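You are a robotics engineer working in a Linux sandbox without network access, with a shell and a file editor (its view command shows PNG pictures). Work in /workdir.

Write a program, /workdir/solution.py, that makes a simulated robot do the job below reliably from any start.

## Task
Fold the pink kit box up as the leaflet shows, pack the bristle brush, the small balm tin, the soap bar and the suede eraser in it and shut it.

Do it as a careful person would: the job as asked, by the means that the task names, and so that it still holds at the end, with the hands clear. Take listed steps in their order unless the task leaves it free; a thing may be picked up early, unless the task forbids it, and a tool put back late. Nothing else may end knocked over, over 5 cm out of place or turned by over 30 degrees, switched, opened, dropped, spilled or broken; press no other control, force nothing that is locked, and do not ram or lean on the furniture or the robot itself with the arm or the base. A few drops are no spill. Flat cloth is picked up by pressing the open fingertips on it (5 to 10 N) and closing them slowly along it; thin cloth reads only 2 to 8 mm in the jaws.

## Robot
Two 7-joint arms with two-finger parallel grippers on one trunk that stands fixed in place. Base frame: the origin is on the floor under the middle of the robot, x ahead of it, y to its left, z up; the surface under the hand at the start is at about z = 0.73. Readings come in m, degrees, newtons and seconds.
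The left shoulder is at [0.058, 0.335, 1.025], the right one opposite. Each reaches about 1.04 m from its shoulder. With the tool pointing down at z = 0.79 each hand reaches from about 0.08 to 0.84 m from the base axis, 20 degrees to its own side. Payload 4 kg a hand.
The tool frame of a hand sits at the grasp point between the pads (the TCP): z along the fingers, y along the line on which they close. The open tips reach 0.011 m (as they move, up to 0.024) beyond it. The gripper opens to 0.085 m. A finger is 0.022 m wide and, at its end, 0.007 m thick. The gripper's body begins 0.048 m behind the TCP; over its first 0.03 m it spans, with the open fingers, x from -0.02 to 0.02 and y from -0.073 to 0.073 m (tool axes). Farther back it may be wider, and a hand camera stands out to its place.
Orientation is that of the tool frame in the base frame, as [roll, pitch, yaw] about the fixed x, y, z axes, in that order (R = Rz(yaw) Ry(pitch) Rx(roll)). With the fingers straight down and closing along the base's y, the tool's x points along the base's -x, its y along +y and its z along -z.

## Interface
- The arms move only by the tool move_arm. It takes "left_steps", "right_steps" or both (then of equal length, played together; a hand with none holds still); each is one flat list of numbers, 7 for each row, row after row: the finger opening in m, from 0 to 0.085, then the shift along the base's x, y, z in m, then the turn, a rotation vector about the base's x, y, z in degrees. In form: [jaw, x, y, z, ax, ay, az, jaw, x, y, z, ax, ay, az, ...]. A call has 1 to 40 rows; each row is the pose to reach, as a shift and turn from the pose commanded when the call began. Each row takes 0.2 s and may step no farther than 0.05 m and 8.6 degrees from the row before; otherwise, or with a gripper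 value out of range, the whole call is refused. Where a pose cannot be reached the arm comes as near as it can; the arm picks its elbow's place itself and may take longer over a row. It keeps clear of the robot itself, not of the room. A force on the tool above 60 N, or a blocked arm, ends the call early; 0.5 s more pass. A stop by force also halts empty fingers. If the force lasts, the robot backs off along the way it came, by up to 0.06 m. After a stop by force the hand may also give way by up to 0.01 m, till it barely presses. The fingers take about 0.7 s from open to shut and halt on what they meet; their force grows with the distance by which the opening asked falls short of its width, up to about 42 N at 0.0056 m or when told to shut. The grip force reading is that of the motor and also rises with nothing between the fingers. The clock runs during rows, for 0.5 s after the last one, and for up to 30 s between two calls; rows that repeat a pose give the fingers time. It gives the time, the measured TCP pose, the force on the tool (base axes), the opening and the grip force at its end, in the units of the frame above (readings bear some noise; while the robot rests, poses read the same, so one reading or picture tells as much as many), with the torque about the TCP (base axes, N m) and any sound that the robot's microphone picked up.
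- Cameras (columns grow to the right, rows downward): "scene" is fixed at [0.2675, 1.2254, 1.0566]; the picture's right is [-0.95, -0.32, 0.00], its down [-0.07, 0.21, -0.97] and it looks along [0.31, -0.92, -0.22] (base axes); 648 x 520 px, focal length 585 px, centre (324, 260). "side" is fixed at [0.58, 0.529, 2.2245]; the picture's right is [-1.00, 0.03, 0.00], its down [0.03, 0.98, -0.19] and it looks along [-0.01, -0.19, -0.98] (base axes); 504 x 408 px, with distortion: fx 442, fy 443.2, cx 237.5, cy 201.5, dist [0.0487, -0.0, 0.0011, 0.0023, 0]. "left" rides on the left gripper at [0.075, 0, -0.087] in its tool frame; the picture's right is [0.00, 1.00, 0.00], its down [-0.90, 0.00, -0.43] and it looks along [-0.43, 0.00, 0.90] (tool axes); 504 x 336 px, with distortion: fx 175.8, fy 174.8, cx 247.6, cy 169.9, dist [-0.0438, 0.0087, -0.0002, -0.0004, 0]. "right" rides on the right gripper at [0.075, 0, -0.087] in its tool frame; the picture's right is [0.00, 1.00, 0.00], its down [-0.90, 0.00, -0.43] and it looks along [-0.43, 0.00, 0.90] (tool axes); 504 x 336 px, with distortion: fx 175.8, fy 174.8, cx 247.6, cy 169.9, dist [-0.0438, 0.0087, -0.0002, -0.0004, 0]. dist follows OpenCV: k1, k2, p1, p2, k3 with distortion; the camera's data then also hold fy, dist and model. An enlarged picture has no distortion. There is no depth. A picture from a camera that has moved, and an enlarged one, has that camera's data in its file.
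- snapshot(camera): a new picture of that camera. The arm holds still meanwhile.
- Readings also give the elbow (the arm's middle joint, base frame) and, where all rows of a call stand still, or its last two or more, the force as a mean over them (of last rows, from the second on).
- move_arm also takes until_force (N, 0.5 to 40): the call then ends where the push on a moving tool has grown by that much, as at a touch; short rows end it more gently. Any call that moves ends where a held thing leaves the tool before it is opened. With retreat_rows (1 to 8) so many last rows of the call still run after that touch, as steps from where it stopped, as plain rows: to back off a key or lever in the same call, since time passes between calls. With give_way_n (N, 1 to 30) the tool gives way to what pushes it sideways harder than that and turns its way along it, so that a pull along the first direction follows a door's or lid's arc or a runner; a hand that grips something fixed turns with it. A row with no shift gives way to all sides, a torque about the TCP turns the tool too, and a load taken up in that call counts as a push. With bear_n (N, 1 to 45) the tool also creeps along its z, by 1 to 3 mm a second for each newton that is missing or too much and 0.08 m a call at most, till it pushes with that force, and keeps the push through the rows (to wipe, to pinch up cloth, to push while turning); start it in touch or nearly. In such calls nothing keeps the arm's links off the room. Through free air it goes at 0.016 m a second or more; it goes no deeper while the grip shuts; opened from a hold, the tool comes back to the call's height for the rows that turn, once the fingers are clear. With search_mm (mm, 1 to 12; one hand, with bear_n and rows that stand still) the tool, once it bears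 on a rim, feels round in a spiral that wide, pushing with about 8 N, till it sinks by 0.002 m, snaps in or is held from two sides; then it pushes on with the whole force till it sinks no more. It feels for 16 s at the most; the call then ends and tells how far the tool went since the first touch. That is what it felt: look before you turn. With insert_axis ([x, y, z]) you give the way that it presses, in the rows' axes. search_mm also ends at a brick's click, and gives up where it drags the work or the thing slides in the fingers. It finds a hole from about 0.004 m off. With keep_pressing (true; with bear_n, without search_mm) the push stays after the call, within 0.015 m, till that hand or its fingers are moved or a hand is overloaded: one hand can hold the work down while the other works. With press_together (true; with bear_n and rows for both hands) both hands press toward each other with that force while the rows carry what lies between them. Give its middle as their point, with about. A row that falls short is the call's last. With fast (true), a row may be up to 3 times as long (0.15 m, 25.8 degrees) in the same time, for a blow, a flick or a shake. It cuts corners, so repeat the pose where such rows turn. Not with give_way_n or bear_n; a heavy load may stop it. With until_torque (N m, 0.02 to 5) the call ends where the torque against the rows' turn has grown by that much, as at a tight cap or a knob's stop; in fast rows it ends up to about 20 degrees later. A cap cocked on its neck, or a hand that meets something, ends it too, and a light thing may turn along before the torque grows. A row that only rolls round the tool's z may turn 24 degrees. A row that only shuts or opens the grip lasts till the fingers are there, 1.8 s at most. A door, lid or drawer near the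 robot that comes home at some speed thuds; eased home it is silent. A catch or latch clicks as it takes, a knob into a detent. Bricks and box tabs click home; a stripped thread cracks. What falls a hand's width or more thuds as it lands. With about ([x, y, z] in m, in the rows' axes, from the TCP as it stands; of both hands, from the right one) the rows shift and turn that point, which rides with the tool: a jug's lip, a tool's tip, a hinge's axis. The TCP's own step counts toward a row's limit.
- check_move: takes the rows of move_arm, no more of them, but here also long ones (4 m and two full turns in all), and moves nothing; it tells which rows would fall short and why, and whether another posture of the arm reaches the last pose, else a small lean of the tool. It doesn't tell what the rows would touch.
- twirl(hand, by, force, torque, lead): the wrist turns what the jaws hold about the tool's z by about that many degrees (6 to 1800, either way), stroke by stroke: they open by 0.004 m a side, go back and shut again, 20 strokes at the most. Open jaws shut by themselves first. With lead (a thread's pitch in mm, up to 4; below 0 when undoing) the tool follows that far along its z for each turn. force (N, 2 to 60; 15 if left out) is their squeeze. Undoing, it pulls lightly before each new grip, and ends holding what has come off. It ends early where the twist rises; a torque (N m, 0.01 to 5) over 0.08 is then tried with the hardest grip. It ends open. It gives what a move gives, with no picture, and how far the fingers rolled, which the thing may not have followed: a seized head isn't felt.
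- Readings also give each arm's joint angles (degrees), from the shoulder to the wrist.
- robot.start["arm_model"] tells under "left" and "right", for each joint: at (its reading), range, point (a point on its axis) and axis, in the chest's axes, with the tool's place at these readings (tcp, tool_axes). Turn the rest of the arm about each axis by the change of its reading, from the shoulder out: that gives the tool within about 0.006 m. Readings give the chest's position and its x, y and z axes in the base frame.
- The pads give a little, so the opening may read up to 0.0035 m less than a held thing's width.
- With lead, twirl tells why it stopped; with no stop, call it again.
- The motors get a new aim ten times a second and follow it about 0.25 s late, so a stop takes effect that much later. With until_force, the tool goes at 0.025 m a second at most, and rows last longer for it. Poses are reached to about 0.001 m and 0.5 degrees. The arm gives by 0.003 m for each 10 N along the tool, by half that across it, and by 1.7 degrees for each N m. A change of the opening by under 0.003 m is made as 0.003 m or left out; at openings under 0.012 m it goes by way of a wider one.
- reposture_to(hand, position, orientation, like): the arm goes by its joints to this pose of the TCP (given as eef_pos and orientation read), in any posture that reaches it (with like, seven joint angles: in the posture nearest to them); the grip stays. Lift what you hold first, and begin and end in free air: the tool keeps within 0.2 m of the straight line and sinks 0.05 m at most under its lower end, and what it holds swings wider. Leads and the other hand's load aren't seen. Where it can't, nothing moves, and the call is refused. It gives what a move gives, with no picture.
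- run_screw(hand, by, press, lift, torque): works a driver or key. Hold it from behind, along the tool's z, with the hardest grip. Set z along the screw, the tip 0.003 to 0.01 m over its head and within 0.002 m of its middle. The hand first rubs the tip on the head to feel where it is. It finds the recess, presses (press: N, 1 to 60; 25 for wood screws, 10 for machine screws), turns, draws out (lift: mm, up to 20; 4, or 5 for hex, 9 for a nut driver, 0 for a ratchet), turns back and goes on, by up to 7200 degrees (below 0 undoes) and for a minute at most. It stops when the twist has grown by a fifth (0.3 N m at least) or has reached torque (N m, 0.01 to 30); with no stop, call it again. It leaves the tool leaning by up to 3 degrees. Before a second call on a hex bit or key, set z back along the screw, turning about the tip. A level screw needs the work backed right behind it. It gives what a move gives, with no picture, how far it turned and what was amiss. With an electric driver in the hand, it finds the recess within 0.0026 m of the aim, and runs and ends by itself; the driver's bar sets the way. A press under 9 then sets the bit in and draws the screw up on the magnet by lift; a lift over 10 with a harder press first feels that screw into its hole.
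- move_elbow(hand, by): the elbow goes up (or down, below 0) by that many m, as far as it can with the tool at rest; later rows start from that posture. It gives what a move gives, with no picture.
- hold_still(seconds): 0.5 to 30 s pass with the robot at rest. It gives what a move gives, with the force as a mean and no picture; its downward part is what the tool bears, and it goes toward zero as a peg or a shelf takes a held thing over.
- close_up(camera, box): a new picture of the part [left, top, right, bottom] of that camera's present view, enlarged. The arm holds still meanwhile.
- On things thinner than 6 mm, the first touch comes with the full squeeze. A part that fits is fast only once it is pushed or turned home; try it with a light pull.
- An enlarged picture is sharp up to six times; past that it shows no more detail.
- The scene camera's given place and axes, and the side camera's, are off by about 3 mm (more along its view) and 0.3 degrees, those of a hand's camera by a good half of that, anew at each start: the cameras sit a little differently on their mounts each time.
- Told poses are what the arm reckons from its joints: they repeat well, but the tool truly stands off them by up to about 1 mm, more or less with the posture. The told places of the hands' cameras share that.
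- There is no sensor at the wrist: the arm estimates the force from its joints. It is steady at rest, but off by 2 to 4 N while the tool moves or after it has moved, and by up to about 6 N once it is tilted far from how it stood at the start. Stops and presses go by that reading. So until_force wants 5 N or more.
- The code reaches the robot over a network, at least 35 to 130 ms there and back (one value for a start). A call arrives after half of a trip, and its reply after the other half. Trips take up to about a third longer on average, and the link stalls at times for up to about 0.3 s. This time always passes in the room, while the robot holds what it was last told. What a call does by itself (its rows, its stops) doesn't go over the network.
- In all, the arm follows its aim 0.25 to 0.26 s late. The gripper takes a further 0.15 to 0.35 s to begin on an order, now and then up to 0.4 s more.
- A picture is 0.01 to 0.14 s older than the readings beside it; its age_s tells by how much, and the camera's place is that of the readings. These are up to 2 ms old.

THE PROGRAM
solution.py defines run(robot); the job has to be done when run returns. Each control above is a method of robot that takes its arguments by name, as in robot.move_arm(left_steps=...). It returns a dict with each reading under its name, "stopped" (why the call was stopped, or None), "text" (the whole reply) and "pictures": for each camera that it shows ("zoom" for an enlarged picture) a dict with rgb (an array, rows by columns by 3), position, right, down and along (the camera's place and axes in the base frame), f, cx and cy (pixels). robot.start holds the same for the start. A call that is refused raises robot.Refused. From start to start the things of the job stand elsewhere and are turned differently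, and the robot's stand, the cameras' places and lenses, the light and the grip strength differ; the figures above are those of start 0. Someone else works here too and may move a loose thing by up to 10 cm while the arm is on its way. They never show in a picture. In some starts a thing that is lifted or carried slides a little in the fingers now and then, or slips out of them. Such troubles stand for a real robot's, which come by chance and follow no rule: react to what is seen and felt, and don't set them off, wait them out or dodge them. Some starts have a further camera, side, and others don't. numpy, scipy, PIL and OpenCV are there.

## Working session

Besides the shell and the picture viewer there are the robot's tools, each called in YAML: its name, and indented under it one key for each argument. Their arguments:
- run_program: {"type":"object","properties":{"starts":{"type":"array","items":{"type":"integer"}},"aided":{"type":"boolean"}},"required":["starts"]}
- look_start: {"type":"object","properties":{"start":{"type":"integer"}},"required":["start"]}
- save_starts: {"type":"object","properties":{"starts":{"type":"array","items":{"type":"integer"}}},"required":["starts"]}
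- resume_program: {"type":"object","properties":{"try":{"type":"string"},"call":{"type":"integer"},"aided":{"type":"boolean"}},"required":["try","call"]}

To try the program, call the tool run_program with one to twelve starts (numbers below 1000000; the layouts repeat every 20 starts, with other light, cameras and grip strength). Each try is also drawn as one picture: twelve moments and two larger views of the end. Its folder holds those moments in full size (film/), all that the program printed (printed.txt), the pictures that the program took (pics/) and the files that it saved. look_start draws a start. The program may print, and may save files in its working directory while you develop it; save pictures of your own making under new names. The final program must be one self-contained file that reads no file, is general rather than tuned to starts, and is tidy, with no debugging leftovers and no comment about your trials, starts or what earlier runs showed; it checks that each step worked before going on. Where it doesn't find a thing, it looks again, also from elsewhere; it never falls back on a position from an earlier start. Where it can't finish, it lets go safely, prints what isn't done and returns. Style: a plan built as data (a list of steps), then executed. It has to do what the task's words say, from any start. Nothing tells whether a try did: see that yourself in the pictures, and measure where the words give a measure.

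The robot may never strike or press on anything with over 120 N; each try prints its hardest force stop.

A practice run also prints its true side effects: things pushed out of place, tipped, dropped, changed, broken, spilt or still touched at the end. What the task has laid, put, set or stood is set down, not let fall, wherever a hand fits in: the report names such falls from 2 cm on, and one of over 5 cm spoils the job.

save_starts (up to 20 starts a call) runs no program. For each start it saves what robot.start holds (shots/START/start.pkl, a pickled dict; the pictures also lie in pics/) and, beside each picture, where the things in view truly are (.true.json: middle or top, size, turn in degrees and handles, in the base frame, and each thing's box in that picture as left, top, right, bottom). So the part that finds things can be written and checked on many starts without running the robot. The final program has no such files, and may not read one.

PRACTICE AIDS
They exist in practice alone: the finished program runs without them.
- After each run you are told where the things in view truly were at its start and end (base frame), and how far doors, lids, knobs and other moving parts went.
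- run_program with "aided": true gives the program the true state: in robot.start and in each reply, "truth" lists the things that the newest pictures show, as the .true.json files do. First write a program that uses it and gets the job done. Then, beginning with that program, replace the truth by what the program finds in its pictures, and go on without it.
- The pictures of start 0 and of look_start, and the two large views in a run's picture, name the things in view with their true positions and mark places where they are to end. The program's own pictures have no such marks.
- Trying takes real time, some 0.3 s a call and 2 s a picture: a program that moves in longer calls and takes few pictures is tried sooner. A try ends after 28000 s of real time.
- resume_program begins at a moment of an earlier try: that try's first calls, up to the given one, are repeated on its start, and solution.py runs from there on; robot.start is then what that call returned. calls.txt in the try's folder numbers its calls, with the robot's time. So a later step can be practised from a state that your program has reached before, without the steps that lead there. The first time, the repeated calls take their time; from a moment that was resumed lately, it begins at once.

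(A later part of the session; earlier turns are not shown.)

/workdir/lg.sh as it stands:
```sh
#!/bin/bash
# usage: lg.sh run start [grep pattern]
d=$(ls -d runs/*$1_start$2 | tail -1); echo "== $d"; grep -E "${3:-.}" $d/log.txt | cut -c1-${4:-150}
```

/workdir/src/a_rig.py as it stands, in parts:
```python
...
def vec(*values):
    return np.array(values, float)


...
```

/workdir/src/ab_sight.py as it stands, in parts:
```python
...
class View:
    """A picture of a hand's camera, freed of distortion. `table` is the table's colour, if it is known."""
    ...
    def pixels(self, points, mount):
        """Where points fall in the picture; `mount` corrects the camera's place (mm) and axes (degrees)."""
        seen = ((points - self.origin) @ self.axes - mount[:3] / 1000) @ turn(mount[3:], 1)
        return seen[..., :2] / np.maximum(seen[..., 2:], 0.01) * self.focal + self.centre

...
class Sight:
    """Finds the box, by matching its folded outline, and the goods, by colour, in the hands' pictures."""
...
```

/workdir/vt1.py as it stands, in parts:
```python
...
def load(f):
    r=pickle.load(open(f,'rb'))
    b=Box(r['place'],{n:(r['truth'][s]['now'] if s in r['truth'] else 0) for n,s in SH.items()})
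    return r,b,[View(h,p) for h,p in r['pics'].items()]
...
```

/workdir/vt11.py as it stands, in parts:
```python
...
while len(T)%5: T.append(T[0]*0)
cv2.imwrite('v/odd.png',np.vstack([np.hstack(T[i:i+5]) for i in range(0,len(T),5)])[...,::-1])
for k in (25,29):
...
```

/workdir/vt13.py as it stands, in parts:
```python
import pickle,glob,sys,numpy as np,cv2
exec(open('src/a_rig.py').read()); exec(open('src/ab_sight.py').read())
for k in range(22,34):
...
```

run_program:
  starts: [126,129,131,132,134,136,137,140]
  aided: true

```text
start 126: the program ran to its end; ended at 668 s after 351 calls; force stops 0; side effects: none; picture: runs/076_start126/film.png
truly, at the start (base frame, m): pink kit box middle [0.485, 0.055, 0.731], turned -90.0 degrees; bristle brush middle [0.555, -0.26, 0.749], turned -90.0 degrees; pink kit box inside top [0.487, 0.055, 0.733], turned -90.0 degrees; small balm tin middle [0.48, -0.195, 0.748], turned -90.0 degrees; soap bar middle [0.475, -0.288, 0.748], turned -86.0 degrees; suede eraser middle [0.402, -0.23, 0.747], turned -95.0 degrees; pink kit box front wall middle [0.384, 0.055, 0.731], turned to -0.0 degrees (shut 90.0, open 0.0); pink kit box wall top middle [0.356, 0.055, 0.731], turned to -0.0 degrees (shut 90.0, open 0.0); pink kit box left side middle [0.485, 0.171, 0.731], turned to 0.0 degrees (shut 90.0, open 0.0); pink kit box right side middle [0.485, -0.061, 0.731], turned to 0.0 degrees (shut 90.0, open 0.0); pink kit box inner wall middle [0.329, 0.055, 0.731], turned to 0.0 degrees (shut 90.0, open 0.0); pink kit box back wall middle [0.587, 0.055, 0.731], turned to -0.0 degrees (shut 90.0, open 0.0); pink kit box left front ear middle [0.383, 0.171, 0.731], turned to -0.0 degrees (shut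 90.0, open 0.0); pink kit box right front ear middle [0.383, -0.061, 0.731], turned to -0.0 degrees (shut 90.0, open 0.0); pink kit box left back ear middle [0.586, 0.171, 0.731], turned to 0.0 degrees (shut 90.0, open 0.0); pink kit box right back ear middle [0.586, -0.061, 0.731], turned to 0.0 degrees (shut 90.0, open 0.0)
truly, at the end (base frame, m): pink kit box middle [0.413, 0.06, 0.731], turned -82.0 degrees; bristle brush middle [0.44, 0.088, 0.743], turned -81.0 degrees; pink kit box inside top [0.415, 0.06, 0.733], turned -82.0 degrees; small balm tin middle [0.385, 0.094, 0.742], turned -90.0 degrees; soap bar middle [0.396, 0.018, 0.742], turned -83.0 degrees; suede eraser middle [0.45, 0.018, 0.741], turned -82.0 degrees; pink kit box left lid wing middle [0.405, 0.147, 0.758], turned to 87.8 degrees (shut 90.0, open 0.0); pink kit box left back ear middle [0.478, 0.133, 0.756], turned to 89.6 degrees (shut 90.0, open 0.0); pink kit box right lid wing middle [0.428, -0.027, 0.758], turned to 87.8 degrees (shut 90.0, open 0.0); pink kit box right back ear middle [0.494, 0.006, 0.756], turned to 90.3 degrees (shut 90.0, open 0.0); pink kit box left side middle [0.401, 0.151, 0.756], turned to 89.5 degrees (shut 90.0, open 0.0); pink kit box lid middle [0.418, 0.06, 0.777], turned to 92.7 degrees (shut 90.0, open 0.0); pink kit box right side middle [0.425, -0.031, 0.756], turned to 89.5 degrees (shut 90.0, open 0.0); pink kit box back wall middle [0.489, 0.07, 0.756], turned to 89.9 degrees (shut 90.0, open 0.0); pink kit box wall top middle [0.34, 0.05, 0.781], turned to 84.9 degrees (shut 90.0, open 0.0); pink kit box left front ear middle [0.332, 0.112, 0.756], turned to 89.6 degrees (shut 90.0, open 0.0)
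truly, parts that move: pink kit box front wall turns from 90 (shut) to 0 (open) degrees: -0 at the start, -0.1 to 90.6 on the way, 89.4 at the end; pink kit box wall top turns from 90 (shut) to 0 (open) degrees: -0 at the start, -0 to 86.4 on the way, 84.9 at the end; pink kit box left side turns from 90 (shut) to 0 (open) degrees: 0 at the start, 0 to 136.7 on the way, 89.5 at the end; pink kit box right side turns from 90 (shut) to 0 (open) degrees: 0 at the start, 0 to 137.1 on the way, 89.5 at the end; pink kit box inner wall turns from 90 (shut) to 0 (open) degrees: 0 at the start, 0 to 137.5 on the way, 94.2 at the end; pink kit box back wall turns from 90 (shut) to 0 (open) degrees: -0 at the start, -1.2 to 90.6 on the way, 89.9 at the end; pink kit box left front ear turns from 90 (shut) to 0 (open) degrees: -0 at the start, -3.9 to 171.5 on the way, 89.6 at the end; pink kit box right front ear turns from 90 (shut) to 0 (open) degrees: -0 at the start, -4.5 to 171.8 on the way, 89.6 at the end
pack the bristle brush: injected drop
pack the soap bar: injected drop
The box is folded, packed and shut.

start 129: the program ran to its end; ended at 800 s after 436 calls; force stops 0; side effects: ck tin was dropped, not set down; small balm tin was let fall 5 cm into its place; picture: runs/076_start129/film.png
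truly, at the start (base frame, m): pink kit box middle [0.562, 0.262, 0.731], turned -92.0 degrees; bristle brush middle [0.605, -0.06, 0.749], turned -90.0 degrees; pink kit box inside top [0.563, 0.262, 0.733], turned -92.0 degrees; small balm tin middle [0.53, 0.005, 0.748], turned -90.0 degrees; soap bar middle [0.525, -0.088, 0.748], turned -86.0 degrees; suede eraser middle [0.452, -0.03, 0.747], turned -95.0 degrees; pink kit box back wall middle [0.663, 0.259, 0.731], turned to -0.0 degrees (shut 90.0, open 0.0); pink kit box front wall middle [0.46, 0.266, 0.731], turned to -0.0 degrees (shut 90.0, open 0.0); pink kit box left side middle [0.565, 0.378, 0.731], turned to 0.0 degrees (shut 90.0, open 0.0); pink kit box right side middle [0.558, 0.146, 0.731], turned to 0.0 degrees (shut 90.0, open 0.0); pink kit box wall top middle [0.432, 0.267, 0.731], turned to -0.0 degrees (shut 90.0, open 0.0); pink kit box left back ear middle [0.666, 0.375, 0.731], turned to 0.0 degrees (shut 90.0, open 0.0); pink kit box left front ear middle [0.463, 0.382, 0.731], turned to -0.0 degrees (shut 90.0, open 0.0); pink kit box right back ear middle [0.658, 0.143, 0.731], turned to 0.0 degrees (shut 90.0, open 0.0); pink kit box inner wall middle [0.405, 0.267, 0.731], turned to 0.0 degrees (shut 90.0, open 0.0); pink kit box right front ear middle [0.455, 0.15, 0.731], turned to -0.0 degrees (shut 90.0, open 0.0)
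truly, at the end (base frame, m): pink kit box middle [0.439, 0.273, 0.731], turned -91.0 degrees; bristle brush middle [0.469, 0.307, 0.743], turned -92.0 degrees; pink kit box inside top [0.441, 0.273, 0.733], turned -91.0 degrees; small balm tin middle [0.411, 0.119, 0.739], turned 87.0 degrees; soap bar middle [0.525, -0.088, 0.748], turned -86.0 degrees; suede eraser middle [0.452, -0.03, 0.747], turned -95.0 degrees; pink kit box left lid wing middle [0.612, 0.369, 0.814], turned to 47.0 degrees (shut 90.0, open 0.0); pink kit box right lid wing middle [0.607, 0.169, 0.813], turned to 45.9 degrees (shut 90.0, open 0.0); pink kit box left back ear middle [0.512, 0.336, 0.757], turned to 93.5 degrees (shut 90.0, open 0.0); pink kit box right back ear middle [0.509, 0.207, 0.757], turned to 93.7 degrees (shut 90.0, open 0.0); pink kit box left side middle [0.441, 0.366, 0.756], turned to 88.5 degrees (shut 90.0, open 0.0); pink kit box right side middle [0.437, 0.181, 0.756], turned to 88.5 degrees (shut 90.0, open 0.0); pink kit box lid flap middle [0.661, 0.268, 0.858], turned to 92.0 degrees (shut 90.0, open 0.0); pink kit box lid middle [0.615, 0.269, 0.801], turned to 0.2 degrees (shut 90.0, open 0.0); pink kit box wall top middle [0.366, 0.275, 0.781], turned to 77.4 degrees (shut 90.0, open 0.0); pink kit box left front ear middle [0.367, 0.338, 0.757], turned to 89.9 degrees (shut 90.0, open 0.0)
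truly, parts that move: pink kit box back wall turns from 90 (shut) to 0 (open) degrees: -0 at the start, -2.4 to 90.6 on the way, 34.9 at the end; pink kit box front wall turns from 90 (shut) to 0 (open) degrees: -0 at the start, -0.1 to 90.7 on the way, 89.6 at the end; pink kit box left side turns from 90 (shut) to 0 (open) degrees: 0 at the start, 0 to 136.3 on the way, 88.5 at the end; pink kit box right side turns from 90 (shut) to 0 (open) degrees: 0 at the start, 0 to 136.8 on the way, 88.5 at the end; pink kit box wall top turns from 90 (shut) to 0 (open) degrees: -0 at the start, -0 to 84.9 on the way, 77.4 at the end; pink kit box left back ear turns from 90 (shut) to 0 (open) degrees: 0 at the start, -3.1 to 172 on the way, 93.5 at the end; pink kit box left front ear turns from 90 (shut) to 0 (open) degrees: -0 at the start, -3.1 to 171.7 on the way, 89.9 at the end; pink kit box right back ear turns from 90 (shut) to 0 (open) degrees: 0 at the start, -3.9 to 172 on the way, 93.7 at the end
pack the small balm tin: injected drop
pack the small balm tin: the small balm tin is nowhere to be seen
pack the small balm tin: the small balm tin is not in its place
pack the small balm tin: the small balm tin is nowhere to be seen
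pack the small balm tin: the small balm tin is nowhere to be seen
pack the small balm tin: the small balm tin is not in its place
pack the small balm tin: the small balm tin is nowhere to be seen
pack the small balm tin: the small balm tin is nowhere to be seen
pack the small balm tin: the small balm tin is not in its place
pack the small balm tin: the small balm tin is nowhere to be seen
pack the small balm tin: the small balm tin is nowhere to be seen
pack the small balm tin: the small balm tin is not in its place
Stopped: the small balm tin is not in its place. Not done: pack the small balm tin; pack the soap bar; pack the suede eraser; lower the lid with its wings inside; shut the lid with its flap tucked in; press the front wall home.

start 131: the program ran to its end; ended at 885 s after 514 calls; force stops 0; side effects: none; picture: runs/076_start131/film.png
truly, at the start (base frame, m): pink kit box middle [0.435, 0.155, 0.731], turned -90.0 degrees; bristle brush middle [0.505, -0.16, 0.749], turned -90.0 degrees; pink kit box inside top [0.437, 0.155, 0.733], turned -90.0 degrees; small balm tin middle [0.43, -0.095, 0.748], turned -90.0 degrees; soap bar middle [0.425, -0.188, 0.748], turned -86.0 degrees; suede eraser middle [0.352, -0.13, 0.747], turned -95.0 degrees; goods board middle [0.43, -0.14, 0.734], turned -90.0 degrees; pink kit box back wall middle [0.537, 0.155, 0.731], turned to -0.0 degrees (shut 90.0, open 0.0); pink kit box left back ear middle [0.536, 0.271, 0.731], turned to 0.0 degrees (shut 90.0, open 0.0); pink kit box lid middle [0.633, 0.155, 0.731], turned to 0.0 degrees (shut 90.0, open 0.0); pink kit box right back ear middle [0.536, 0.039, 0.731], turned to 0.0 degrees (shut 90.0, open 0.0); pink kit box left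 side middle [0.435, 0.271, 0.731], turned to 0.0 degrees (shut 90.0, open 0.0); pink kit box right side middle [0.435, 0.039, 0.731], turned to 0.0 degrees (shut 90.0, open 0.0); pink kit box left lid wing middle [0.636, 0.261, 0.731], turned to 0.0 degrees (shut 90.0, open 0.0); pink kit box right lid wing middle [0.636, 0.049, 0.731], turned to 0.0 degrees (shut 90.0, open 0.0); pink kit box front wall middle [0.334, 0.155, 0.731], turned to -0.0 degrees (shut 90.0, open 0.0)
truly, at the end (base frame, m): pink kit box middle [0.471, 0.135, 0.731], turned -75.0 degrees; bristle brush middle [0.491, 0.18, 0.743], turned -75.0 degrees; small balm tin middle [0.436, 0.162, 0.742], turned -92.0 degrees; soap bar middle [0.46, 0.091, 0.742], turned -75.0 degrees; suede eraser middle [0.512, 0.102, 0.741], turned -75.0 degrees; pink kit box left lid wing middle [0.451, 0.22, 0.758], turned to 87.8 degrees (shut 90.0, open 0.0); pink kit box right lid wing middle [0.496, 0.051, 0.758], turned to 87.8 degrees (shut 90.0, open 0.0); pink kit box left back ear middle [0.525, 0.216, 0.756], turned to 89.8 degrees (shut 90.0, open 0.0); pink kit box right back ear middle [0.558, 0.091, 0.756], turned to 90.2 degrees (shut 90.0, open 0.0); pink kit box left side middle [0.447, 0.223, 0.756], turned to 89.5 degrees (shut 90.0, open 0.0); pink kit box right side middle [0.494, 0.046, 0.756], turned to 89.5 degrees (shut 90.0, open 0.0); pink kit box lid middle [0.475, 0.136, 0.777], turned to 92.3 degrees (shut 90.0, open 0.0); pink kit box back wall middle [0.545, 0.154, 0.756], turned to 90.3 degrees (shut 90.0, open 0.0); pink kit box wall top middle [0.4, 0.116, 0.781], turned to 85.5 degrees (shut 90.0, open 0.0); pink kit box left front ear middle [0.384, 0.176, 0.756], turned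 to 89.6 degrees (shut 90.0, open 0.0); pink kit box inner wall middle [0.403, 0.117, 0.757], turned to 93.6 degrees (shut 90.0, open 0.0)
truly, parts that move: pink kit box back wall turns from 90 (shut) to 0 (open) degrees: -0 at the start, -1.1 to 90.6 on the way, 90.3 at the end; pink kit box left back ear turns from 90 (shut) to 0 (open) degrees: 0 at the start, -4.9 to 172 on the way, 89.8 at the end; pink kit box lid turns from 90 (shut) to 0 (open) degrees: 0 at the start, -0.6 to 92.3 on the way, 92.3 at the end; pink kit box right back ear turns from 90 (shut) to 0 (open) degrees: 0 at the start, -4 to 172 on the way, 90.2 at the end; pink kit box left side turns from 90 (shut) to 0 (open) degrees: 0 at the start, 0 to 137.4 on the way, 89.5 at the end; pink kit box right side turns from 90 (shut) to 0 (open) degrees: 0 at the start, 0 to 136.8 on the way, 89.5 at the end; pink kit box left lid wing turns from 90 (shut) to 0 (open) degrees: 0 at the start, 0 to 93.4 on the way, 87.8 at the end; pink kit box right lid wing turns from 90 (shut) to 0 (open) degrees: 0 at the start, 0 to 94.9 on the way, 87.8 at the end
pack the bristle brush: injected drop
pack the bristle brush: a finger met something at the bristle brush
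pack the bristle brush: the bristle brush is not in its place
pack the bristle brush: the bristle brush is not in the fingers
pack the bristle brush: the bristle brush is not in the fingers
pack the bristle brush: the bristle brush is not in its place
pack the bristle brush: the bristle brush is not in the fingers
pack the bristle brush: it stood on end, too tall for the box, and has been laid down
pack the bristle brush: the bristle brush is not in its place
pack the small balm tin: injected drop
pack the suede eraser: injected drop
The box is folded, packed and shut.

start 132: the program ran to its end; ended at 632 s after 334 calls; force stops 0; side effects: none; picture: runs/076_start132/film.png
truly, at the start (base frame, m): pink kit box middle [0.498, 0.112, 0.731], turned -93.0 degrees; bristle brush middle [0.555, -0.21, 0.749], turned -90.0 degrees; pink kit box inside top [0.499, 0.112, 0.733], turned -93.0 degrees; small balm tin middle [0.48, -0.145, 0.748], turned -90.0 degrees; soap bar middle [0.475, -0.238, 0.748], turned -86.0 degrees; suede eraser middle [0.402, -0.18, 0.747], turned -95.0 degrees; pink kit box back wall middle [0.599, 0.106, 0.731], turned to -0.0 degrees (shut 90.0, open 0.0); pink kit box left side middle [0.504, 0.228, 0.731], turned to 0.0 degrees (shut 90.0, open 0.0); pink kit box left back ear middle [0.605, 0.222, 0.731], turned to 0.0 degrees (shut 90.0, open 0.0); pink kit box front wall middle [0.397, 0.117, 0.731], turned to -0.0 degrees (shut 90.0, open 0.0); pink kit box right side middle [0.492, -0.004, 0.731], turned to 0.0 degrees (shut 90.0, open 0.0); pink kit box left front ear middle [0.402, 0.233, 0.731], turned to -0.0 degrees (shut 90.0, open 0.0); pink kit box wall top middle [0.369, 0.119, 0.731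], turned to -0.0 degrees (shut 90.0, open 0.0); pink kit box right back ear middle [0.592, -0.009, 0.731], turned to 0.0 degrees (shut 90.0, open 0.0); pink kit box lid middle [0.695, 0.101, 0.731], turned to 0.0 degrees (shut 90.0, open 0.0); pink kit box inner wall middle [0.341, 0.12, 0.731], turned to 0.0 degrees (shut 90.0, open 0.0)
truly, at the end (base frame, m): pink kit box middle [0.414, 0.125, 0.731], turned -85.0 degrees; bristle brush middle [0.442, 0.162, 0.743], turned -85.0 degrees; pink kit box inside top [0.415, 0.125, 0.733], turned -85.0 degrees; small balm tin middle [0.387, 0.159, 0.742], turned -91.0 degrees; soap bar middle [0.396, 0.088, 0.742], turned -85.0 degrees; suede eraser middle [0.449, 0.082, 0.741], turned -86.0 degrees; pink kit box right lid wing middle [0.424, 0.038, 0.758], turned to 87.8 degrees (shut 90.0, open 0.0); pink kit box left lid wing middle [0.409, 0.213, 0.758], turned to 87.8 degrees (shut 90.0, open 0.0); pink kit box left back ear middle [0.481, 0.195, 0.756], turned to 89.7 degrees (shut 90.0, open 0.0); pink kit box right back ear middle [0.492, 0.067, 0.756], turned to 89.7 degrees (shut 90.0, open 0.0); pink kit box right side middle [0.421, 0.034, 0.756], turned to 89.5 degrees (shut 90.0, open 0.0); pink kit box left side middle [0.406, 0.216, 0.756], turned to 89.5 degrees (shut 90.0, open 0.0); pink kit box lid middle [0.418, 0.125, 0.777], turned to 92.4 degrees (shut 90.0, open 0.0); pink kit box back wall middle [0.49, 0.132, 0.756], turned to 90.2 degrees (shut 90.0, open 0.0); pink kit box wall top middle [0.34, 0.119, 0.781], turned to 87.1 degrees (shut 90.0, open 0.0); pink kit box right front ear middle [0.346, 0.056, 0.756], turned to 89.6 degrees (shut 90.0, open 0.0)
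truly, parts that move: pink kit box back wall turns from 90 (shut) to 0 (open) degrees: -0 at the start, -1.3 to 90.6 on the way, 90.2 at the end; pink kit box left side turns from 90 (shut) to 0 (open) degrees: 0 at the start, 0 to 137 on the way, 89.5 at the end; pink kit box left back ear turns from 90 (shut) to 0 (open) degrees: 0 at the start, -4.4 to 172 on the way, 89.7 at the end; pink kit box front wall turns from 90 (shut) to 0 (open) degrees: -0 at the start, -0.1 to 90.7 on the way, 89.4 at the end; pink kit box right side turns from 90 (shut) to 0 (open) degrees: 0 at the start, 0 to 137.2 on the way, 89.5 at the end; pink kit box left front ear turns from 90 (shut) to 0 (open) degrees: -0 at the start, -4.4 to 172 on the way, 89.6 at the end; pink kit box wall top turns from 90 (shut) to 0 (open) degrees: -0 at the start, -0 to 88.4 on the way, 87.1 at the end; pink kit box right back ear turns from 90 (shut) to 0 (open) degrees: 0 at the start, -4.6 to 172 on the way, 89.7 at the end
pack the soap bar: injected drop
pack the suede eraser: the suede eraser is not in the fingers
The box is folded, packed and shut.

start 134: the program ran to its end; ended at 594 s after 314 calls; force stops 0; side effects: none; picture: runs/076_start134/film.png
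truly, at the start (base frame, m): pink kit box middle [0.458, 0.115, 0.731], turned -85.0 degrees; bristle brush middle [0.505, -0.21, 0.749], turned -90.0 degrees; pink kit box inside top [0.459, 0.116, 0.733], turned -85.0 degrees; small balm tin middle [0.43, -0.145, 0.748], turned -90.0 degrees; soap bar middle [0.425, -0.238, 0.748], turned -86.0 degrees; suede eraser middle [0.352, -0.18, 0.747], turned -95.0 degrees; pink kit box back wall middle [0.559, 0.124, 0.731], turned to -0.0 degrees (shut 90.0, open 0.0); pink kit box left back ear middle [0.548, 0.239, 0.731], turned to 0.0 degrees (shut 90.0, open 0.0); pink kit box left side middle [0.448, 0.231, 0.731], turned to 0.0 degrees (shut 90.0, open 0.0); pink kit box lid middle [0.654, 0.132, 0.731], turned to 0.0 degrees (shut 90.0, open 0.0); pink kit box right back ear middle [0.568, 0.008, 0.731], turned to 0.0 degrees (shut 90.0, open 0.0); pink kit box right side middle [0.467, 0.0, 0.731], turned to 0.0 degrees (shut 90.0, open 0.0); pink kit box left lid wing middle [0.649, 0.237, 0.731], turned to 0.0 degrees (shut 90.0, open 0.0); pink kit box front wall middle [0.357, 0.107, 0.731], turned to -0.0 degrees (shut 90.0, open 0.0); pink kit box right lid wing middle [0.666, 0.027, 0.731], turned to 0.0 degrees (shut 90.0, open 0.0); pink kit box left front ear middle [0.346, 0.223, 0.731], turned to -0.0 degrees (shut 90.0, open 0.0)
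truly, at the end (base frame, m): pink kit box middle [0.438, 0.111, 0.731], turned -84.0 degrees; bristle brush middle [0.464, 0.149, 0.743], turned -84.0 degrees; pink kit box inside top [0.44, 0.111, 0.733], turned -84.0 degrees; small balm tin middle [0.406, 0.145, 0.742], turned -95.0 degrees; soap bar middle [0.42, 0.067, 0.742], turned -84.0 degrees; suede eraser middle [0.474, 0.068, 0.741], turned -83.0 degrees; pink kit box right lid wing middle [0.45, 0.024, 0.758], turned to 87.8 degrees (shut 90.0, open 0.0); pink kit box right back ear middle [0.518, 0.055, 0.756], turned to 90.2 degrees (shut 90.0, open 0.0); pink kit box left back ear middle [0.502, 0.182, 0.756], turned to 94.7 degrees (shut 90.0, open 0.0); pink kit box left lid wing middle [0.431, 0.198, 0.758], turned to 87.8 degrees (shut 90.0, open 0.0); pink kit box right side middle [0.448, 0.019, 0.756], turned to 89.5 degrees (shut 90.0, open 0.0); pink kit box lid middle [0.443, 0.111, 0.777], turned to 92.3 degrees (shut 90.0, open 0.0); pink kit box left side middle [0.428, 0.202, 0.756], turned to 89.7 degrees (shut 90.0, open 0.0); pink kit box back wall middle [0.514, 0.119, 0.756], turned to 90.3 degrees (shut 90.0, open 0.0); pink kit box wall top middle [0.365, 0.103, 0.781], turned to 86.1 degrees (shut 90.0, open 0.0); pink kit box right front ear middle [0.372, 0.041, 0.756], turned to 89.6 degrees (shut 90.0, open 0.0)
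truly, parts that move: pink kit box back wall turns from 90 (shut) to 0 (open) degrees: -0 at the start, -1.4 to 90.7 on the way, 90.3 at the end; pink kit box left back ear turns from 90 (shut) to 0 (open) degrees: 0 at the start, -4.5 to 172 on the way, 94.7 at the end; pink kit box left side turns from 90 (shut) to 0 (open) degrees: 0 at the start, 0 to 137.1 on the way, 89.7 at the end; pink kit box lid turns from 90 (shut) to 0 (open) degrees: 0 at the start, -0.7 to 92.4 on the way, 92.3 at the end; pink kit box right back ear turns from 90 (shut) to 0 (open) degrees: 0 at the start, -3.9 to 172 on the way, 90.2 at the end; pink kit box right side turns from 90 (shut) to 0 (open) degrees: 0 at the start, 0 to 136.7 on the way, 89.5 at the end; pink kit box left lid wing turns from 90 (shut) to 0 (open) degrees: 0 at the start, 0 to 94 on the way, 87.8 at the end; pink kit box front wall turns from 90 (shut) to 0 (open) degrees: -0 at the start, -0.1 to 90.7 on the way, 89.4 at the end
pack the small balm tin: injected drop
The box is folded, packed and shut.

start 136: the program ran to its end; ended at 708 s after 360 calls; force stops 0; side effects: none; picture: runs/076_start136/film.png
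truly, at the start (base frame, m): pink kit box middle [0.435, 0.155, 0.731], turned -90.0 degrees; bristle brush middle [0.505, -0.16, 0.749], turned -90.0 degrees; pink kit box inside top [0.437, 0.155, 0.733], turned -90.0 degrees; small balm tin middle [0.43, -0.095, 0.748], turned -90.0 degrees; soap bar middle [0.425, -0.188, 0.748], turned -86.0 degrees; suede eraser middle [0.352, -0.13, 0.747], turned -95.0 degrees; pink kit box right side middle [0.435, 0.039, 0.731], turned to 0.0 degrees (shut 90.0, open 0.0); goods board middle [0.43, -0.14, 0.734], turned -90.0 degrees; pink kit box back wall middle [0.537, 0.155, 0.731], turned to -0.0 degrees (shut 90.0, open 0.0); pink kit box front wall middle [0.334, 0.155, 0.731], turned to -0.0 degrees (shut 90.0, open 0.0); pink kit box right back ear middle [0.536, 0.039, 0.731], turned to 0.0 degrees (shut 90.0, open 0.0); pink kit box right front ear middle [0.333, 0.039, 0.731], turned to -0.0 degrees (shut 90.0, open 0.0); pink kit box wall top middle [0.306, 0.155, 0.731], turned to -0.0 degrees (shut 90.0, open 0.0); pink kit box left side middle [0.435, 0.271, 0.731], turned to 0.0 degrees (shut 90.0, open 0.0); pink kit box inner wall middle [0.279, 0.155, 0.731], turned to 0.0 degrees (shut 90.0, open 0.0); pink kit box left back ear middle [0.536, 0.271, 0.731], turned to 0.0 degrees (shut 90.0, open 0.0)
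truly, at the end (base frame, m): pink kit box middle [0.446, 0.158, 0.731], turned -90.0 degrees; bristle brush middle [0.476, 0.195, 0.743], turned -89.0 degrees; pink kit box inside top [0.447, 0.158, 0.733], turned -90.0 degrees; small balm tin middle [0.422, 0.195, 0.742], turned -91.0 degrees; soap bar middle [0.426, 0.118, 0.742], turned -90.0 degrees; suede eraser middle [0.478, 0.111, 0.741], turned -90.0 degrees; pink kit box right lid wing middle [0.449, 0.071, 0.758], turned to 87.8 degrees (shut 90.0, open 0.0); pink kit box left lid wing middle [0.448, 0.246, 0.758], turned to 87.8 degrees (shut 90.0, open 0.0); pink kit box left back ear middle [0.518, 0.223, 0.756], turned to 90.6 degrees (shut 90.0, open 0.0); pink kit box right back ear middle [0.519, 0.095, 0.756], turned to 90.4 degrees (shut 90.0, open 0.0); pink kit box right side middle [0.446, 0.067, 0.756], turned to 89.5 degrees (shut 90.0, open 0.0); pink kit box left side middle [0.445, 0.25, 0.756], turned to 89.5 degrees (shut 90.0, open 0.0); pink kit box lid middle [0.45, 0.158, 0.777], turned to 92.2 degrees (shut 90.0, open 0.0); pink kit box back wall middle [0.522, 0.159, 0.756], turned to 90.4 degrees (shut 90.0, open 0.0); pink kit box wall top middle [0.372, 0.158, 0.781], turned to 85.9 degrees (shut 90.0, open 0.0); pink kit box left front ear middle [0.372, 0.221, 0.756], turned to 89.6 degrees (shut 90.0, open 0.0)
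truly, parts that move: pink kit box right side turns from 90 (shut) to 0 (open) degrees: 0 at the start, 0 to 136.7 on the way, 89.5 at the end; pink kit box back wall turns from 90 (shut) to 0 (open) degrees: -0 at the start, -1.6 to 90.6 on the way, 90.4 at the end; pink kit box front wall turns from 90 (shut) to 0 (open) degrees: -0 at the start, -0.1 to 90.7 on the way, 89.4 at the end; pink kit box right back ear turns from 90 (shut) to 0 (open) degrees: 0 at the start, -3.9 to 172 on the way, 90.4 at the end; pink kit box right front ear turns from 90 (shut) to 0 (open) degrees: -0 at the start, -3.9 to 172 on the way, 89.6 at the end; pink kit box wall top turns from 90 (shut) to 0 (open) degrees: -0 at the start, -0 to 87.3 on the way, 85.9 at the end; pink kit box left side turns from 90 (shut) to 0 (open) degrees: 0 at the start, 0 to 137 on the way, 89.5 at the end; pink kit box inner wall turns from 90 (shut) to 0 (open) degrees: 0 at the start, 0 to 138.5 on the way, 93.3 at the end
roll the front wall over the ears and lock it: the front wall did not fold flat round the ears
roll the front wall over the ears and lock it: the front wall stands at 43 degrees, the wall top stands at 52 degrees, the inner wall stands at 44 degrees, the left side stands at 72 degrees, the right side stands at 72 degrees
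pack the bristle brush: injected drop
pack the suede eraser: injected drop
pack the suede eraser: the suede eraser is not in its place
The box is folded, packed and shut.

start 137: the program ran to its end; ended at 594 s after 326 calls; force stops 0; side effects: none; picture: runs/076_start137/film.png
truly, at the start (base frame, m): pink kit box middle [0.435, 0.155, 0.731], turned -90.0 degrees; bristle brush middle [0.505, -0.16, 0.749], turned -90.0 degrees; pink kit box inside top [0.437, 0.155, 0.733], turned -90.0 degrees; small balm tin middle [0.43, -0.095, 0.748], turned -90.0 degrees; soap bar middle [0.425, -0.188, 0.748], turned -86.0 degrees; suede eraser middle [0.352, -0.13, 0.747], turned -95.0 degrees; pink kit box back wall middle [0.537, 0.155, 0.731], turned to -0.0 degrees (shut 90.0, open 0.0); pink kit box left back ear middle [0.536, 0.271, 0.731], turned to 0.0 degrees (shut 90.0, open 0.0); pink kit box lid middle [0.633, 0.155, 0.731], turned to 0.0 degrees (shut 90.0, open 0.0); pink kit box right back ear middle [0.536, 0.039, 0.731], turned to 0.0 degrees (shut 90.0, open 0.0); goods board middle [0.43, -0.14, 0.734], turned -90.0 degrees; pink kit box left side middle [0.435, 0.271, 0.731], turned to 0.0 degrees (shut 90.0, open 0.0); pink kit box right side middle [0.435, 0.039, 0.731], turned to 0.0 degrees (shut 90.0, open 0.0); pink kit box left lid wing middle [0.636, 0.261, 0.731], turned to 0.0 degrees (shut 90.0, open 0.0); pink kit box right lid wing middle [0.636, 0.049, 0.731], turned to 0.0 degrees (shut 90.0, open 0.0); pink kit box front wall middle [0.334, 0.155, 0.731], turned to -0.0 degrees (shut 90.0, open 0.0)
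truly, at the end (base frame, m): pink kit box middle [0.438, 0.151, 0.731], turned -90.0 degrees; bristle brush middle [0.469, 0.189, 0.743], turned -90.0 degrees; pink kit box inside top [0.44, 0.151, 0.733], turned -90.0 degrees; small balm tin middle [0.413, 0.188, 0.742], turned -90.0 degrees; soap bar middle [0.417, 0.114, 0.742], turned -91.0 degrees; suede eraser middle [0.47, 0.106, 0.741], turned -90.0 degrees; pink kit box left lid wing middle [0.44, 0.239, 0.758], turned to 87.8 degrees (shut 90.0, open 0.0); pink kit box left back ear middle [0.511, 0.215, 0.756], turned to 89.7 degrees (shut 90.0, open 0.0); pink kit box right lid wing middle [0.441, 0.063, 0.758], turned to 87.8 degrees (shut 90.0, open 0.0); pink kit box right back ear middle [0.512, 0.087, 0.756], turned to 89.7 degrees (shut 90.0, open 0.0); pink kit box left side middle [0.438, 0.243, 0.756], turned to 89.5 degrees (shut 90.0, open 0.0); pink kit box lid middle [0.443, 0.151, 0.777], turned to 92.4 degrees (shut 90.0, open 0.0); pink kit box right side middle [0.438, 0.059, 0.756], turned to 89.5 degrees (shut 90.0, open 0.0); pink kit box back wall middle [0.515, 0.151, 0.756], turned to 90.2 degrees (shut 90.0, open 0.0); pink kit box wall top middle [0.364, 0.151, 0.781], turned to 86.8 degrees (shut 90.0, open 0.0); pink kit box left front ear middle [0.364, 0.213, 0.756], turned to 89.6 degrees (shut 90.0, open 0.0)
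truly, parts that move: pink kit box back wall turns from 90 (shut) to 0 (open) degrees: -0 at the start, -1.4 to 90.6 on the way, 90.2 at the end; pink kit box left back ear turns from 90 (shut) to 0 (open) degrees: 0 at the start, -4.4 to 172 on the way, 89.7 at the end; pink kit box lid turns from 90 (shut) to 0 (open) degrees: 0 at the start, -0.5 to 92.4 on the way, 92.4 at the end; pink kit box right back ear turns from 90 (shut) to 0 (open) degrees: 0 at the start, -4.2 to 172 on the way, 89.7 at the end; pink kit box left side turns from 90 (shut) to 0 (open) degrees: 0 at the start, 0 to 137 on the way, 89.5 at the end; pink kit box right side turns from 90 (shut) to 0 (open) degrees: 0 at the start, 0 to 136.9 on the way, 89.5 at the end; pink kit box left lid wing turns from 90 (shut) to 0 (open) degrees: 0 at the start, 0 to 94 on the way, 87.8 at the end; pink kit box right lid wing turns from 90 (shut) to 0 (open) degrees: 0 at the start, 0 to 94.7 on the way, 87.8 at the end
pack the bristle brush: injected drop
pack the small balm tin: the small balm tin is not in the fingers
The box is folded, packed and shut.

start 140: the program ran to its end; ended at 592 s after 306 calls; force stops 0; side effects: none; picture: runs/076_start140/film.png
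truly, at the start (base frame, m): pink kit box middle [0.499, 0.218, 0.731], turned -90.0 degrees; bristle brush middle [0.555, -0.11, 0.749], turned -90.0 degrees; pink kit box inside top [0.501, 0.218, 0.733], turned -90.0 degrees; small balm tin middle [0.48, -0.045, 0.748], turned -90.0 degrees; soap bar middle [0.475, -0.138, 0.748], turned -86.0 degrees; suede eraser middle [0.402, -0.08, 0.747], turned -95.0 degrees; pink kit box left side middle [0.5, 0.334, 0.731], turned to 0.0 degrees (shut 90.0, open 0.0); pink kit box front wall middle [0.398, 0.219, 0.731], turned to -0.0 degrees (shut 90.0, open 0.0); pink kit box wall top middle [0.37, 0.219, 0.731], turned to -0.0 degrees (shut 90.0, open 0.0); pink kit box left front ear middle [0.397, 0.335, 0.731], turned to -0.0 degrees (shut 90.0, open 0.0); pink kit box back wall middle [0.6, 0.218, 0.731], turned to -0.0 degrees (shut 90.0, open 0.0); pink kit box inner wall middle [0.343, 0.219, 0.731], turned to 0.0 degrees (shut 90.0, open 0.0); pink kit box left back ear middle [0.6, 0.334, 0.731], turned to 0.0 degrees (shut 90.0, open 0.0); pink kit box right side middle [0.498, 0.102, 0.731], turned to 0.0 degrees (shut 90.0, open 0.0); pink kit box right front ear middle [0.396, 0.103, 0.731], turned to -0.0 degrees (shut 90.0, open 0.0); goods board middle [0.48, -0.09, 0.734], turned -90.0 degrees
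truly, at the end (base frame, m): pink kit box middle [0.436, 0.22, 0.731], turned -88.0 degrees; bristle brush middle [0.467, 0.254, 0.743], turned -89.0 degrees; pink kit box inside top [0.438, 0.22, 0.733], turned -88.0 degrees; small balm tin middle [0.411, 0.256, 0.742], turned -91.0 degrees; soap bar middle [0.417, 0.18, 0.742], turned -88.0 degrees; suede eraser middle [0.471, 0.173, 0.741], turned -88.0 degrees; pink kit box left lid wing middle [0.436, 0.308, 0.758], turned to 87.8 degrees (shut 90.0, open 0.0); pink kit box right lid wing middle [0.441, 0.132, 0.758], turned to 87.8 degrees (shut 90.0, open 0.0); pink kit box left back ear middle [0.508, 0.286, 0.756], turned to 89.8 degrees (shut 90.0, open 0.0); pink kit box right back ear middle [0.511, 0.158, 0.756], turned to 89.8 degrees (shut 90.0, open 0.0); pink kit box left side middle [0.433, 0.312, 0.756], turned to 89.5 degrees (shut 90.0, open 0.0); pink kit box right side middle [0.439, 0.128, 0.756], turned to 89.5 degrees (shut 90.0, open 0.0); pink kit box lid middle [0.441, 0.22, 0.777], turned to 92.3 degrees (shut 90.0, open 0.0); pink kit box back wall middle [0.512, 0.222, 0.756], turned to 90.3 degrees (shut 90.0, open 0.0); pink kit box wall top middle [0.362, 0.218, 0.781], turned to 86.0 degrees (shut 90.0, open 0.0); pink kit box left front ear middle [0.361, 0.281, 0.756], turned to 89.6 degrees (shut 90.0, open 0.0)
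truly, parts that move: pink kit box left side turns from 90 (shut) to 0 (open) degrees: 0 at the start, 0 to 136.4 on the way, 89.5 at the end; pink kit box front wall turns from 90 (shut) to 0 (open) degrees: -0 at the start, -0.1 to 90.7 on the way, 89.4 at the end; pink kit box wall top turns from 90 (shut) to 0 (open) degrees: -0 at the start, -0 to 88.7 on the way, 86 at the end; pink kit box left front ear turns from 90 (shut) to 0 (open) degrees: -0 at the start, -3.3 to 171.8 on the way, 89.6 at the end; pink kit box back wall turns from 90 (shut) to 0 (open) degrees: -0 at the start, -1.4 to 90.6 on the way, 90.3 at the end; pink kit box inner wall turns from 90 (shut) to 0 (open) degrees: 0 at the start, 0 to 139.4 on the way, 93.1 at the end; pink kit box left back ear turns from 90 (shut) to 0 (open) degrees: 0 at the start, -3.3 to 172 on the way, 89.8 at the end; pink kit box right side turns from 90 (shut) to 0 (open) degrees: 0 at the start, 0 to 137 on the way, 89.5 at the end
The box is folded, packed and shut.
```

```bash
cd /workdir && ./lg.sh 076 129 'DROP|seek|hover' 130 | sed -n 1,30p; ./lg.sh 076 136 'ears:|off:|below|upright|roll|squeeze|== l|== fold_e' 210 | sed -n 1,22p
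```

```text
== runs/076_start129
[205] seek bristle brush [601.4 -60.8] yaw 90 len 76 f0.10 err [-3.6 -0.8] 0
[207] hover bristle brush [604.4 -61.3] yaw 90 len 77 f0.20 err [-0.6 -1.3] 0
[218] seek small balm tin [530.6   4.8] yaw 135 len 42 f0.09 err [ 0.6 -0.2] 45
[220] hover small balm tin [528.6   3.8] yaw 90 len 42 f0.12 err [-1.4 -1.2] 0
   DROP small balm tin at [-24.  -95.8] lands [ -22.9 -154.3] 0.739 87.0 180
[233] seek small balm tin none
[235] seek small balm tin none
[237] seek small balm tin none
[239] seek small balm tin [418.1 110.6] yaw 59 len 37 f0.53 err [ 7.1 -8.4] -28
[241] seek small balm tin none
[243] seek small balm tin [284.6 -19.3] yaw 180 len 87 f1.12 err [-126.4 -138.3] -87
[245] seek small balm tin none
[247] seek small balm tin none
[249] hover small balm tin none
[251] hover small balm tin [302.6 -12.4] yaw 180 len 41 f0.16 err [-108.4 -131.4] -87
[253] hover small balm tin [ 274.6 -126.3] yaw 0 len 80 f1.00 err [-136.4 -245.3] -87
[255] hover small balm tin [ 247.6 -125.3] yaw 0 len 104 f1.22 err [-163.4 -244.3] -87
[262] seek small balm tin none
[264] seek small balm tin none
[266] seek small balm tin none
[268] seek small balm tin [ 287.7 -173.4] yaw 0 len 84 f1.12 err [-123.3 -292.4] -87
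[270] seek small balm tin none
[272] seek small balm tin [285.8 -18.9] yaw 180 len 86 f1.11 err [-125.2 -137.9] -87
[274] seek small balm tin none
[276] seek small balm tin none
[278] hover small balm tin [ 275.3 -125.9] yaw 1 len 80 f0.98 err [-135.7 -244.9] -86
[280] hover small balm tin [ 248.2 -124. ] yaw 1 len 105 f1.24 err [-162.8 -243. ] -86
[282] hover small balm tin [ 247.9 -306.7] yaw 45 len 38 f0.67 err [-163.1 -425.7] -42
[284] hover small balm tin [ 248.7 -236.6] yaw 1 len 104 f1.24 err [-162.3 -355.6] -86
== runs/076_start136
[58] == fold_ears right t=112 [436.5 156.5   0. ] m0.98 sR=72/71 feR=88/89 beR=89/89 err [0.8 0.2 0.1] J l34,73,62 r35,139,18
[76] == fold_ears left t=148 [437.3 156.    0.1] m0.97 sL=72/71 feL=89/89 beL=89/89 err [ 0.8  0.3 -0.2] J l16,91,28 r21,117,36
[93] == lift_front  t=178 [441.3 157.    0.3] m0.98 fw=36/36 in=21/19 err [0.3 0.4 0.1] J l40,72,30 r18,118,17
[96] ears: sL=92 sR=92 fw=36 in=19 box 441,159,0 |l z36 e3,-1,7 F1,-0,13
[97] off: sL=92 sR=92 fw?=36 in?=19 box 441,158,0 |l z36 e3,-1,7 F1,-1,13
[99] below: sL=92 sR=92 fw=84 top=19 in=76 box 442,158,1 |l z35 e2,-1,6 F-0,0,11 |r z52 e3,2,5 F2,4,6
[100] upright: sL=92 sR=92 fw=90 top=15 in=79 box 443,158,1 |l z35 e2,-1,6 F1,0,10 |r z50 e-2,2,5 F-4,0,8
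[101] roll w=29.2: sL=92 sR=92 fw=91 top=16 in=138 box 443,158,1 |l z35 e2,-1,6 F1,0,10 |r z39 e7,2,17 F4,-5,31
[103] squeeze w=28.8: sL=92 sR=92 fw=91 top=17 in=138 box 443,158,1 |r z39 e8,2,16 F5,-4,29
   PRINT roll the front wall over the ears and lock it: the front wall did not fold flat round the ears
[108] == lock_front  t=222 [445.1 157.7   0.6] m0.97 fw=43/52 top=52/6 in=44/82 sL=72/71 sR=72/71 err [-0.1 -0.1 -0.1] J l39,72,27 r16,119,50
   PRINT roll the front wall over the ears and lock it: the front wall stands at 43 degrees, the wall top stands at 52 degrees, the inner wall stands at 44 degrees, the left side stands at 72 degrees, the right
[111] ears: sL=92 sR=92 fw=52 top=6 in=82 box 444,160,1 |l z34 e2,-0,6 F2,-0,10
[112] off: sL=92 sR=92 fw?=52 top?=6 in=82 box 444,160,1 |l z33 e2,-0,5 F1,0,10
[114] below: sL=92 sR=92 fw=87 top=7 in=84 bw=2 box 446,160,1 tilt 2 |l z33 e1,-0,4 F1,0,8 |r z54 e-0,-0,1 F0,1,-0
[115] upright: sL=92 sR=92 fw=89 top=9 in=106 box 448,160,1 |l z32 e1,0,3 F1,0,8 |r z45 e-0,0,1 F-0,-0,3
[116] roll w=16.8: sL=92 sR=92 fw=91 top=26 in=135 box 446,160,0 |l z32 e1,-0,3 F1,0,8 |r z25 e3,1,4 F6,0,5
[119] squeeze w=12.0: sL=92 sR=92 fw=91 top=42 in=130 box 445,159,0 tilt 1 |r z24 e1,0,2 F3,2,5
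[132] == lock_front  t=288 [446.7 159.1   0. ] m0.98 fw=89/89 top=90/85 in=90/94 sL=90/89 sR=90/89 err [ 0.5 -0.3  0.2] J l20,70,30 r-12,131,74
[334] == lower_lid  t=655 [444.9 158.1  -0.1] m0.97 bw=83/85 lid=66/65 wL=90/87 wR=81/87 err [-1.1 -0.3 -0.4] J l40,80,37 r18,127,69
```

```bash
cd /workdir && for s in 132 137; do ./lg.sh 076 $s 'DROP|seek|hover|grip|touch|approach|PRINT' 400 | sed 's/: .*|/ |/' | grep -B6 -A4 'not in the f'; done; for s in 126 129 131 132 134 136 137 140; do grep '== flat' runs/076_start$s/log.txt | cut -c1-150; done
```

```text
[263] seek suede eraser [ 402.2 -179.3] yaw 86 len 54 f0.04 err [0.2 0.7] 1
[265] hover suede eraser [ 401.1 -181.3] yaw 85 len 55 f0.05 err [-0.9 -1.3] -0
   approach suede eraser [(-95, 52)]
[267] touch 8.9 |r z9 e0,0,0 F2,0,3
[268] grip suede eraser w=23.3 g=0.0 |r z12 e0,0,0 F0,-2,0
[269] grip suede eraser w=12.0 g=0.0 |r z11 e0,0,-1 F0,-2,0
   PRINT pack the suede eraser: the suede eraser is not in the fingers
[276] seek suede eraser [ 493.8 -212.4] yaw 80 len 54 f0.08 err [-2.2  0.6] -1
[278] hover suede eraser [ 495.2 -214.3] yaw 80 len 55 f0.04 err [-0.8 -1.3] -1
   approach suede eraser [(-100, 52)]
[280] touch 8.7 |r z9 e0,0,0 F0,-2,2
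[228] seek small balm tin [429.9 -95.1] yaw 90 len 40 f0.00 err [-0.1 -0.1] 0
[230] hover small balm tin [429.4 -96.1] yaw 90 len 42 f0.10 err [-0.6 -1.1] 0
   approach small balm tin [(1, 74), (-29, 74), (31, 74), (-59, 74), (-89, 74), (-119, 74)]
[232] touch 8.9 |r z9 e0,0,0 F1,-1,2
[233] grip small balm tin w=44.8 g=0.0 |r z11 e-1,-0,-0 F1,-1,1
[234] grip small balm tin w=12.9 g=0.1 |r z11 e-1,-0,-1 F1,-1,1
   PRINT pack the small balm tin: the small balm tin is not in the fingers
[241] seek small balm tin [ 501.  -153.8] yaw 90 len 41 f0.07 err [-0.  -1.8] -1
[243] hover small balm tin [ 501.  -152.8] yaw 90 len 42 f0.12 err [-0.  -0.8] -1
   approach small balm tin [(1, 74), (-29, 74), (31, 74), (-59, 74), (-89, 74), (-119, 74)]
[245] touch 8.8 |r z9 e0,0,0 F1,-0,4
[9] == flat  t=24 [484.4  55.4   0. ] m0.96  err [-0.7  0.2  0.1] J l66,80,34 r62,123,17
[9] == flat  t=24 [560.  262.3  -2.2] m0.98  err [-1.5 -0.2 -0.1] J l66,81,19 r70,125,31
[9] == flat  t=22 [435.2 155.3   0. ] m0.97  err [0.1 0.1 0.1] J l60,77,24 r63,115,21
[9] == flat  t=23 [497.2 112.5  -3.3] m0.96  err [-0.6  0.7 -0.3] J l66,75,30 r70,104,35
[9] == flat  t=24 [457.2 115.    4.8] m0.97  err [-0.4 -0.4 -0. ] J l62,80,30 r64,120,16
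[9] == flat  t=23 [435.4 155.   -0.1] m0.95  err [ 0.3 -0.2 -0. ] J l60,75,26 r62,117,18
[9] == flat  t=22 [435.1 154.2  -0.1] m0.97  err [ 0.  -1.1 -0.1] J l60,78,23 r62,115,22
[9] == flat  t=23 [499.4 218.1  -0.4] m0.97  err [ 0.1 -0.3 -0.1] J l64,82,18 r67,120,23
```

```bash
cd /workdir && cat > vt12.py <<'E'
import pickle,glob,sys,numpy as np,cv2
exec(open('src/a_rig.py').read()); exec(open('src/ab_sight.py').read())
T=[]
for f in sorted(glob.glob('runs/076_start129/rec_*.pkl')+glob.glob('runs/074_start131/rec_2[5-9]*.pkl')):
    if 'seek' not in f and 'hover' not in f: continue
    r=pickle.load(open(f,'rb')); n='small balm tin'
    if r['more'][0]!=n or r['truth'][n].get('tilt',0)<30: continue
    h,p=list(r['pics'].items())[-1]; v=View(h,p,r['table'][h]); S=Sight(); S.mounts=r['mounts']; t=r['truth'][n]
    c=v.pixels(vec(*t['centre']),S.mounts[h])
    if not (20<c[0]<480 and 20<c[1]<310): continue
    key=(f.split('/')[1],round(c[0]/10),round(c[1]/10))
    if key in [k for k,_ in T]: continue
    im=cv2.resize(cv2.getRectSubPix(p['rgb'],(120,90),(float(c[0]),float(c[1]))),(240,180),interpolation=cv2.INTER_CUBIC)
    cv2.putText(im,f"{f.split('/')[1][-3:]} {f.split('rec_')[1][:-4]}",(3,170),0,.5,(255,255,0),1); T.append((key,im))
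T=[i for _,i in T][:15]
while len(T)%5: T.append(T[0]*0)
cv2.imwrite('v/odd.png',np.vstack([np.hstack(T[i:i+5]) for i in range(0,len(T),5)])[...,::-1])
E
python3 vt12.py
```

```text
(no output)
```

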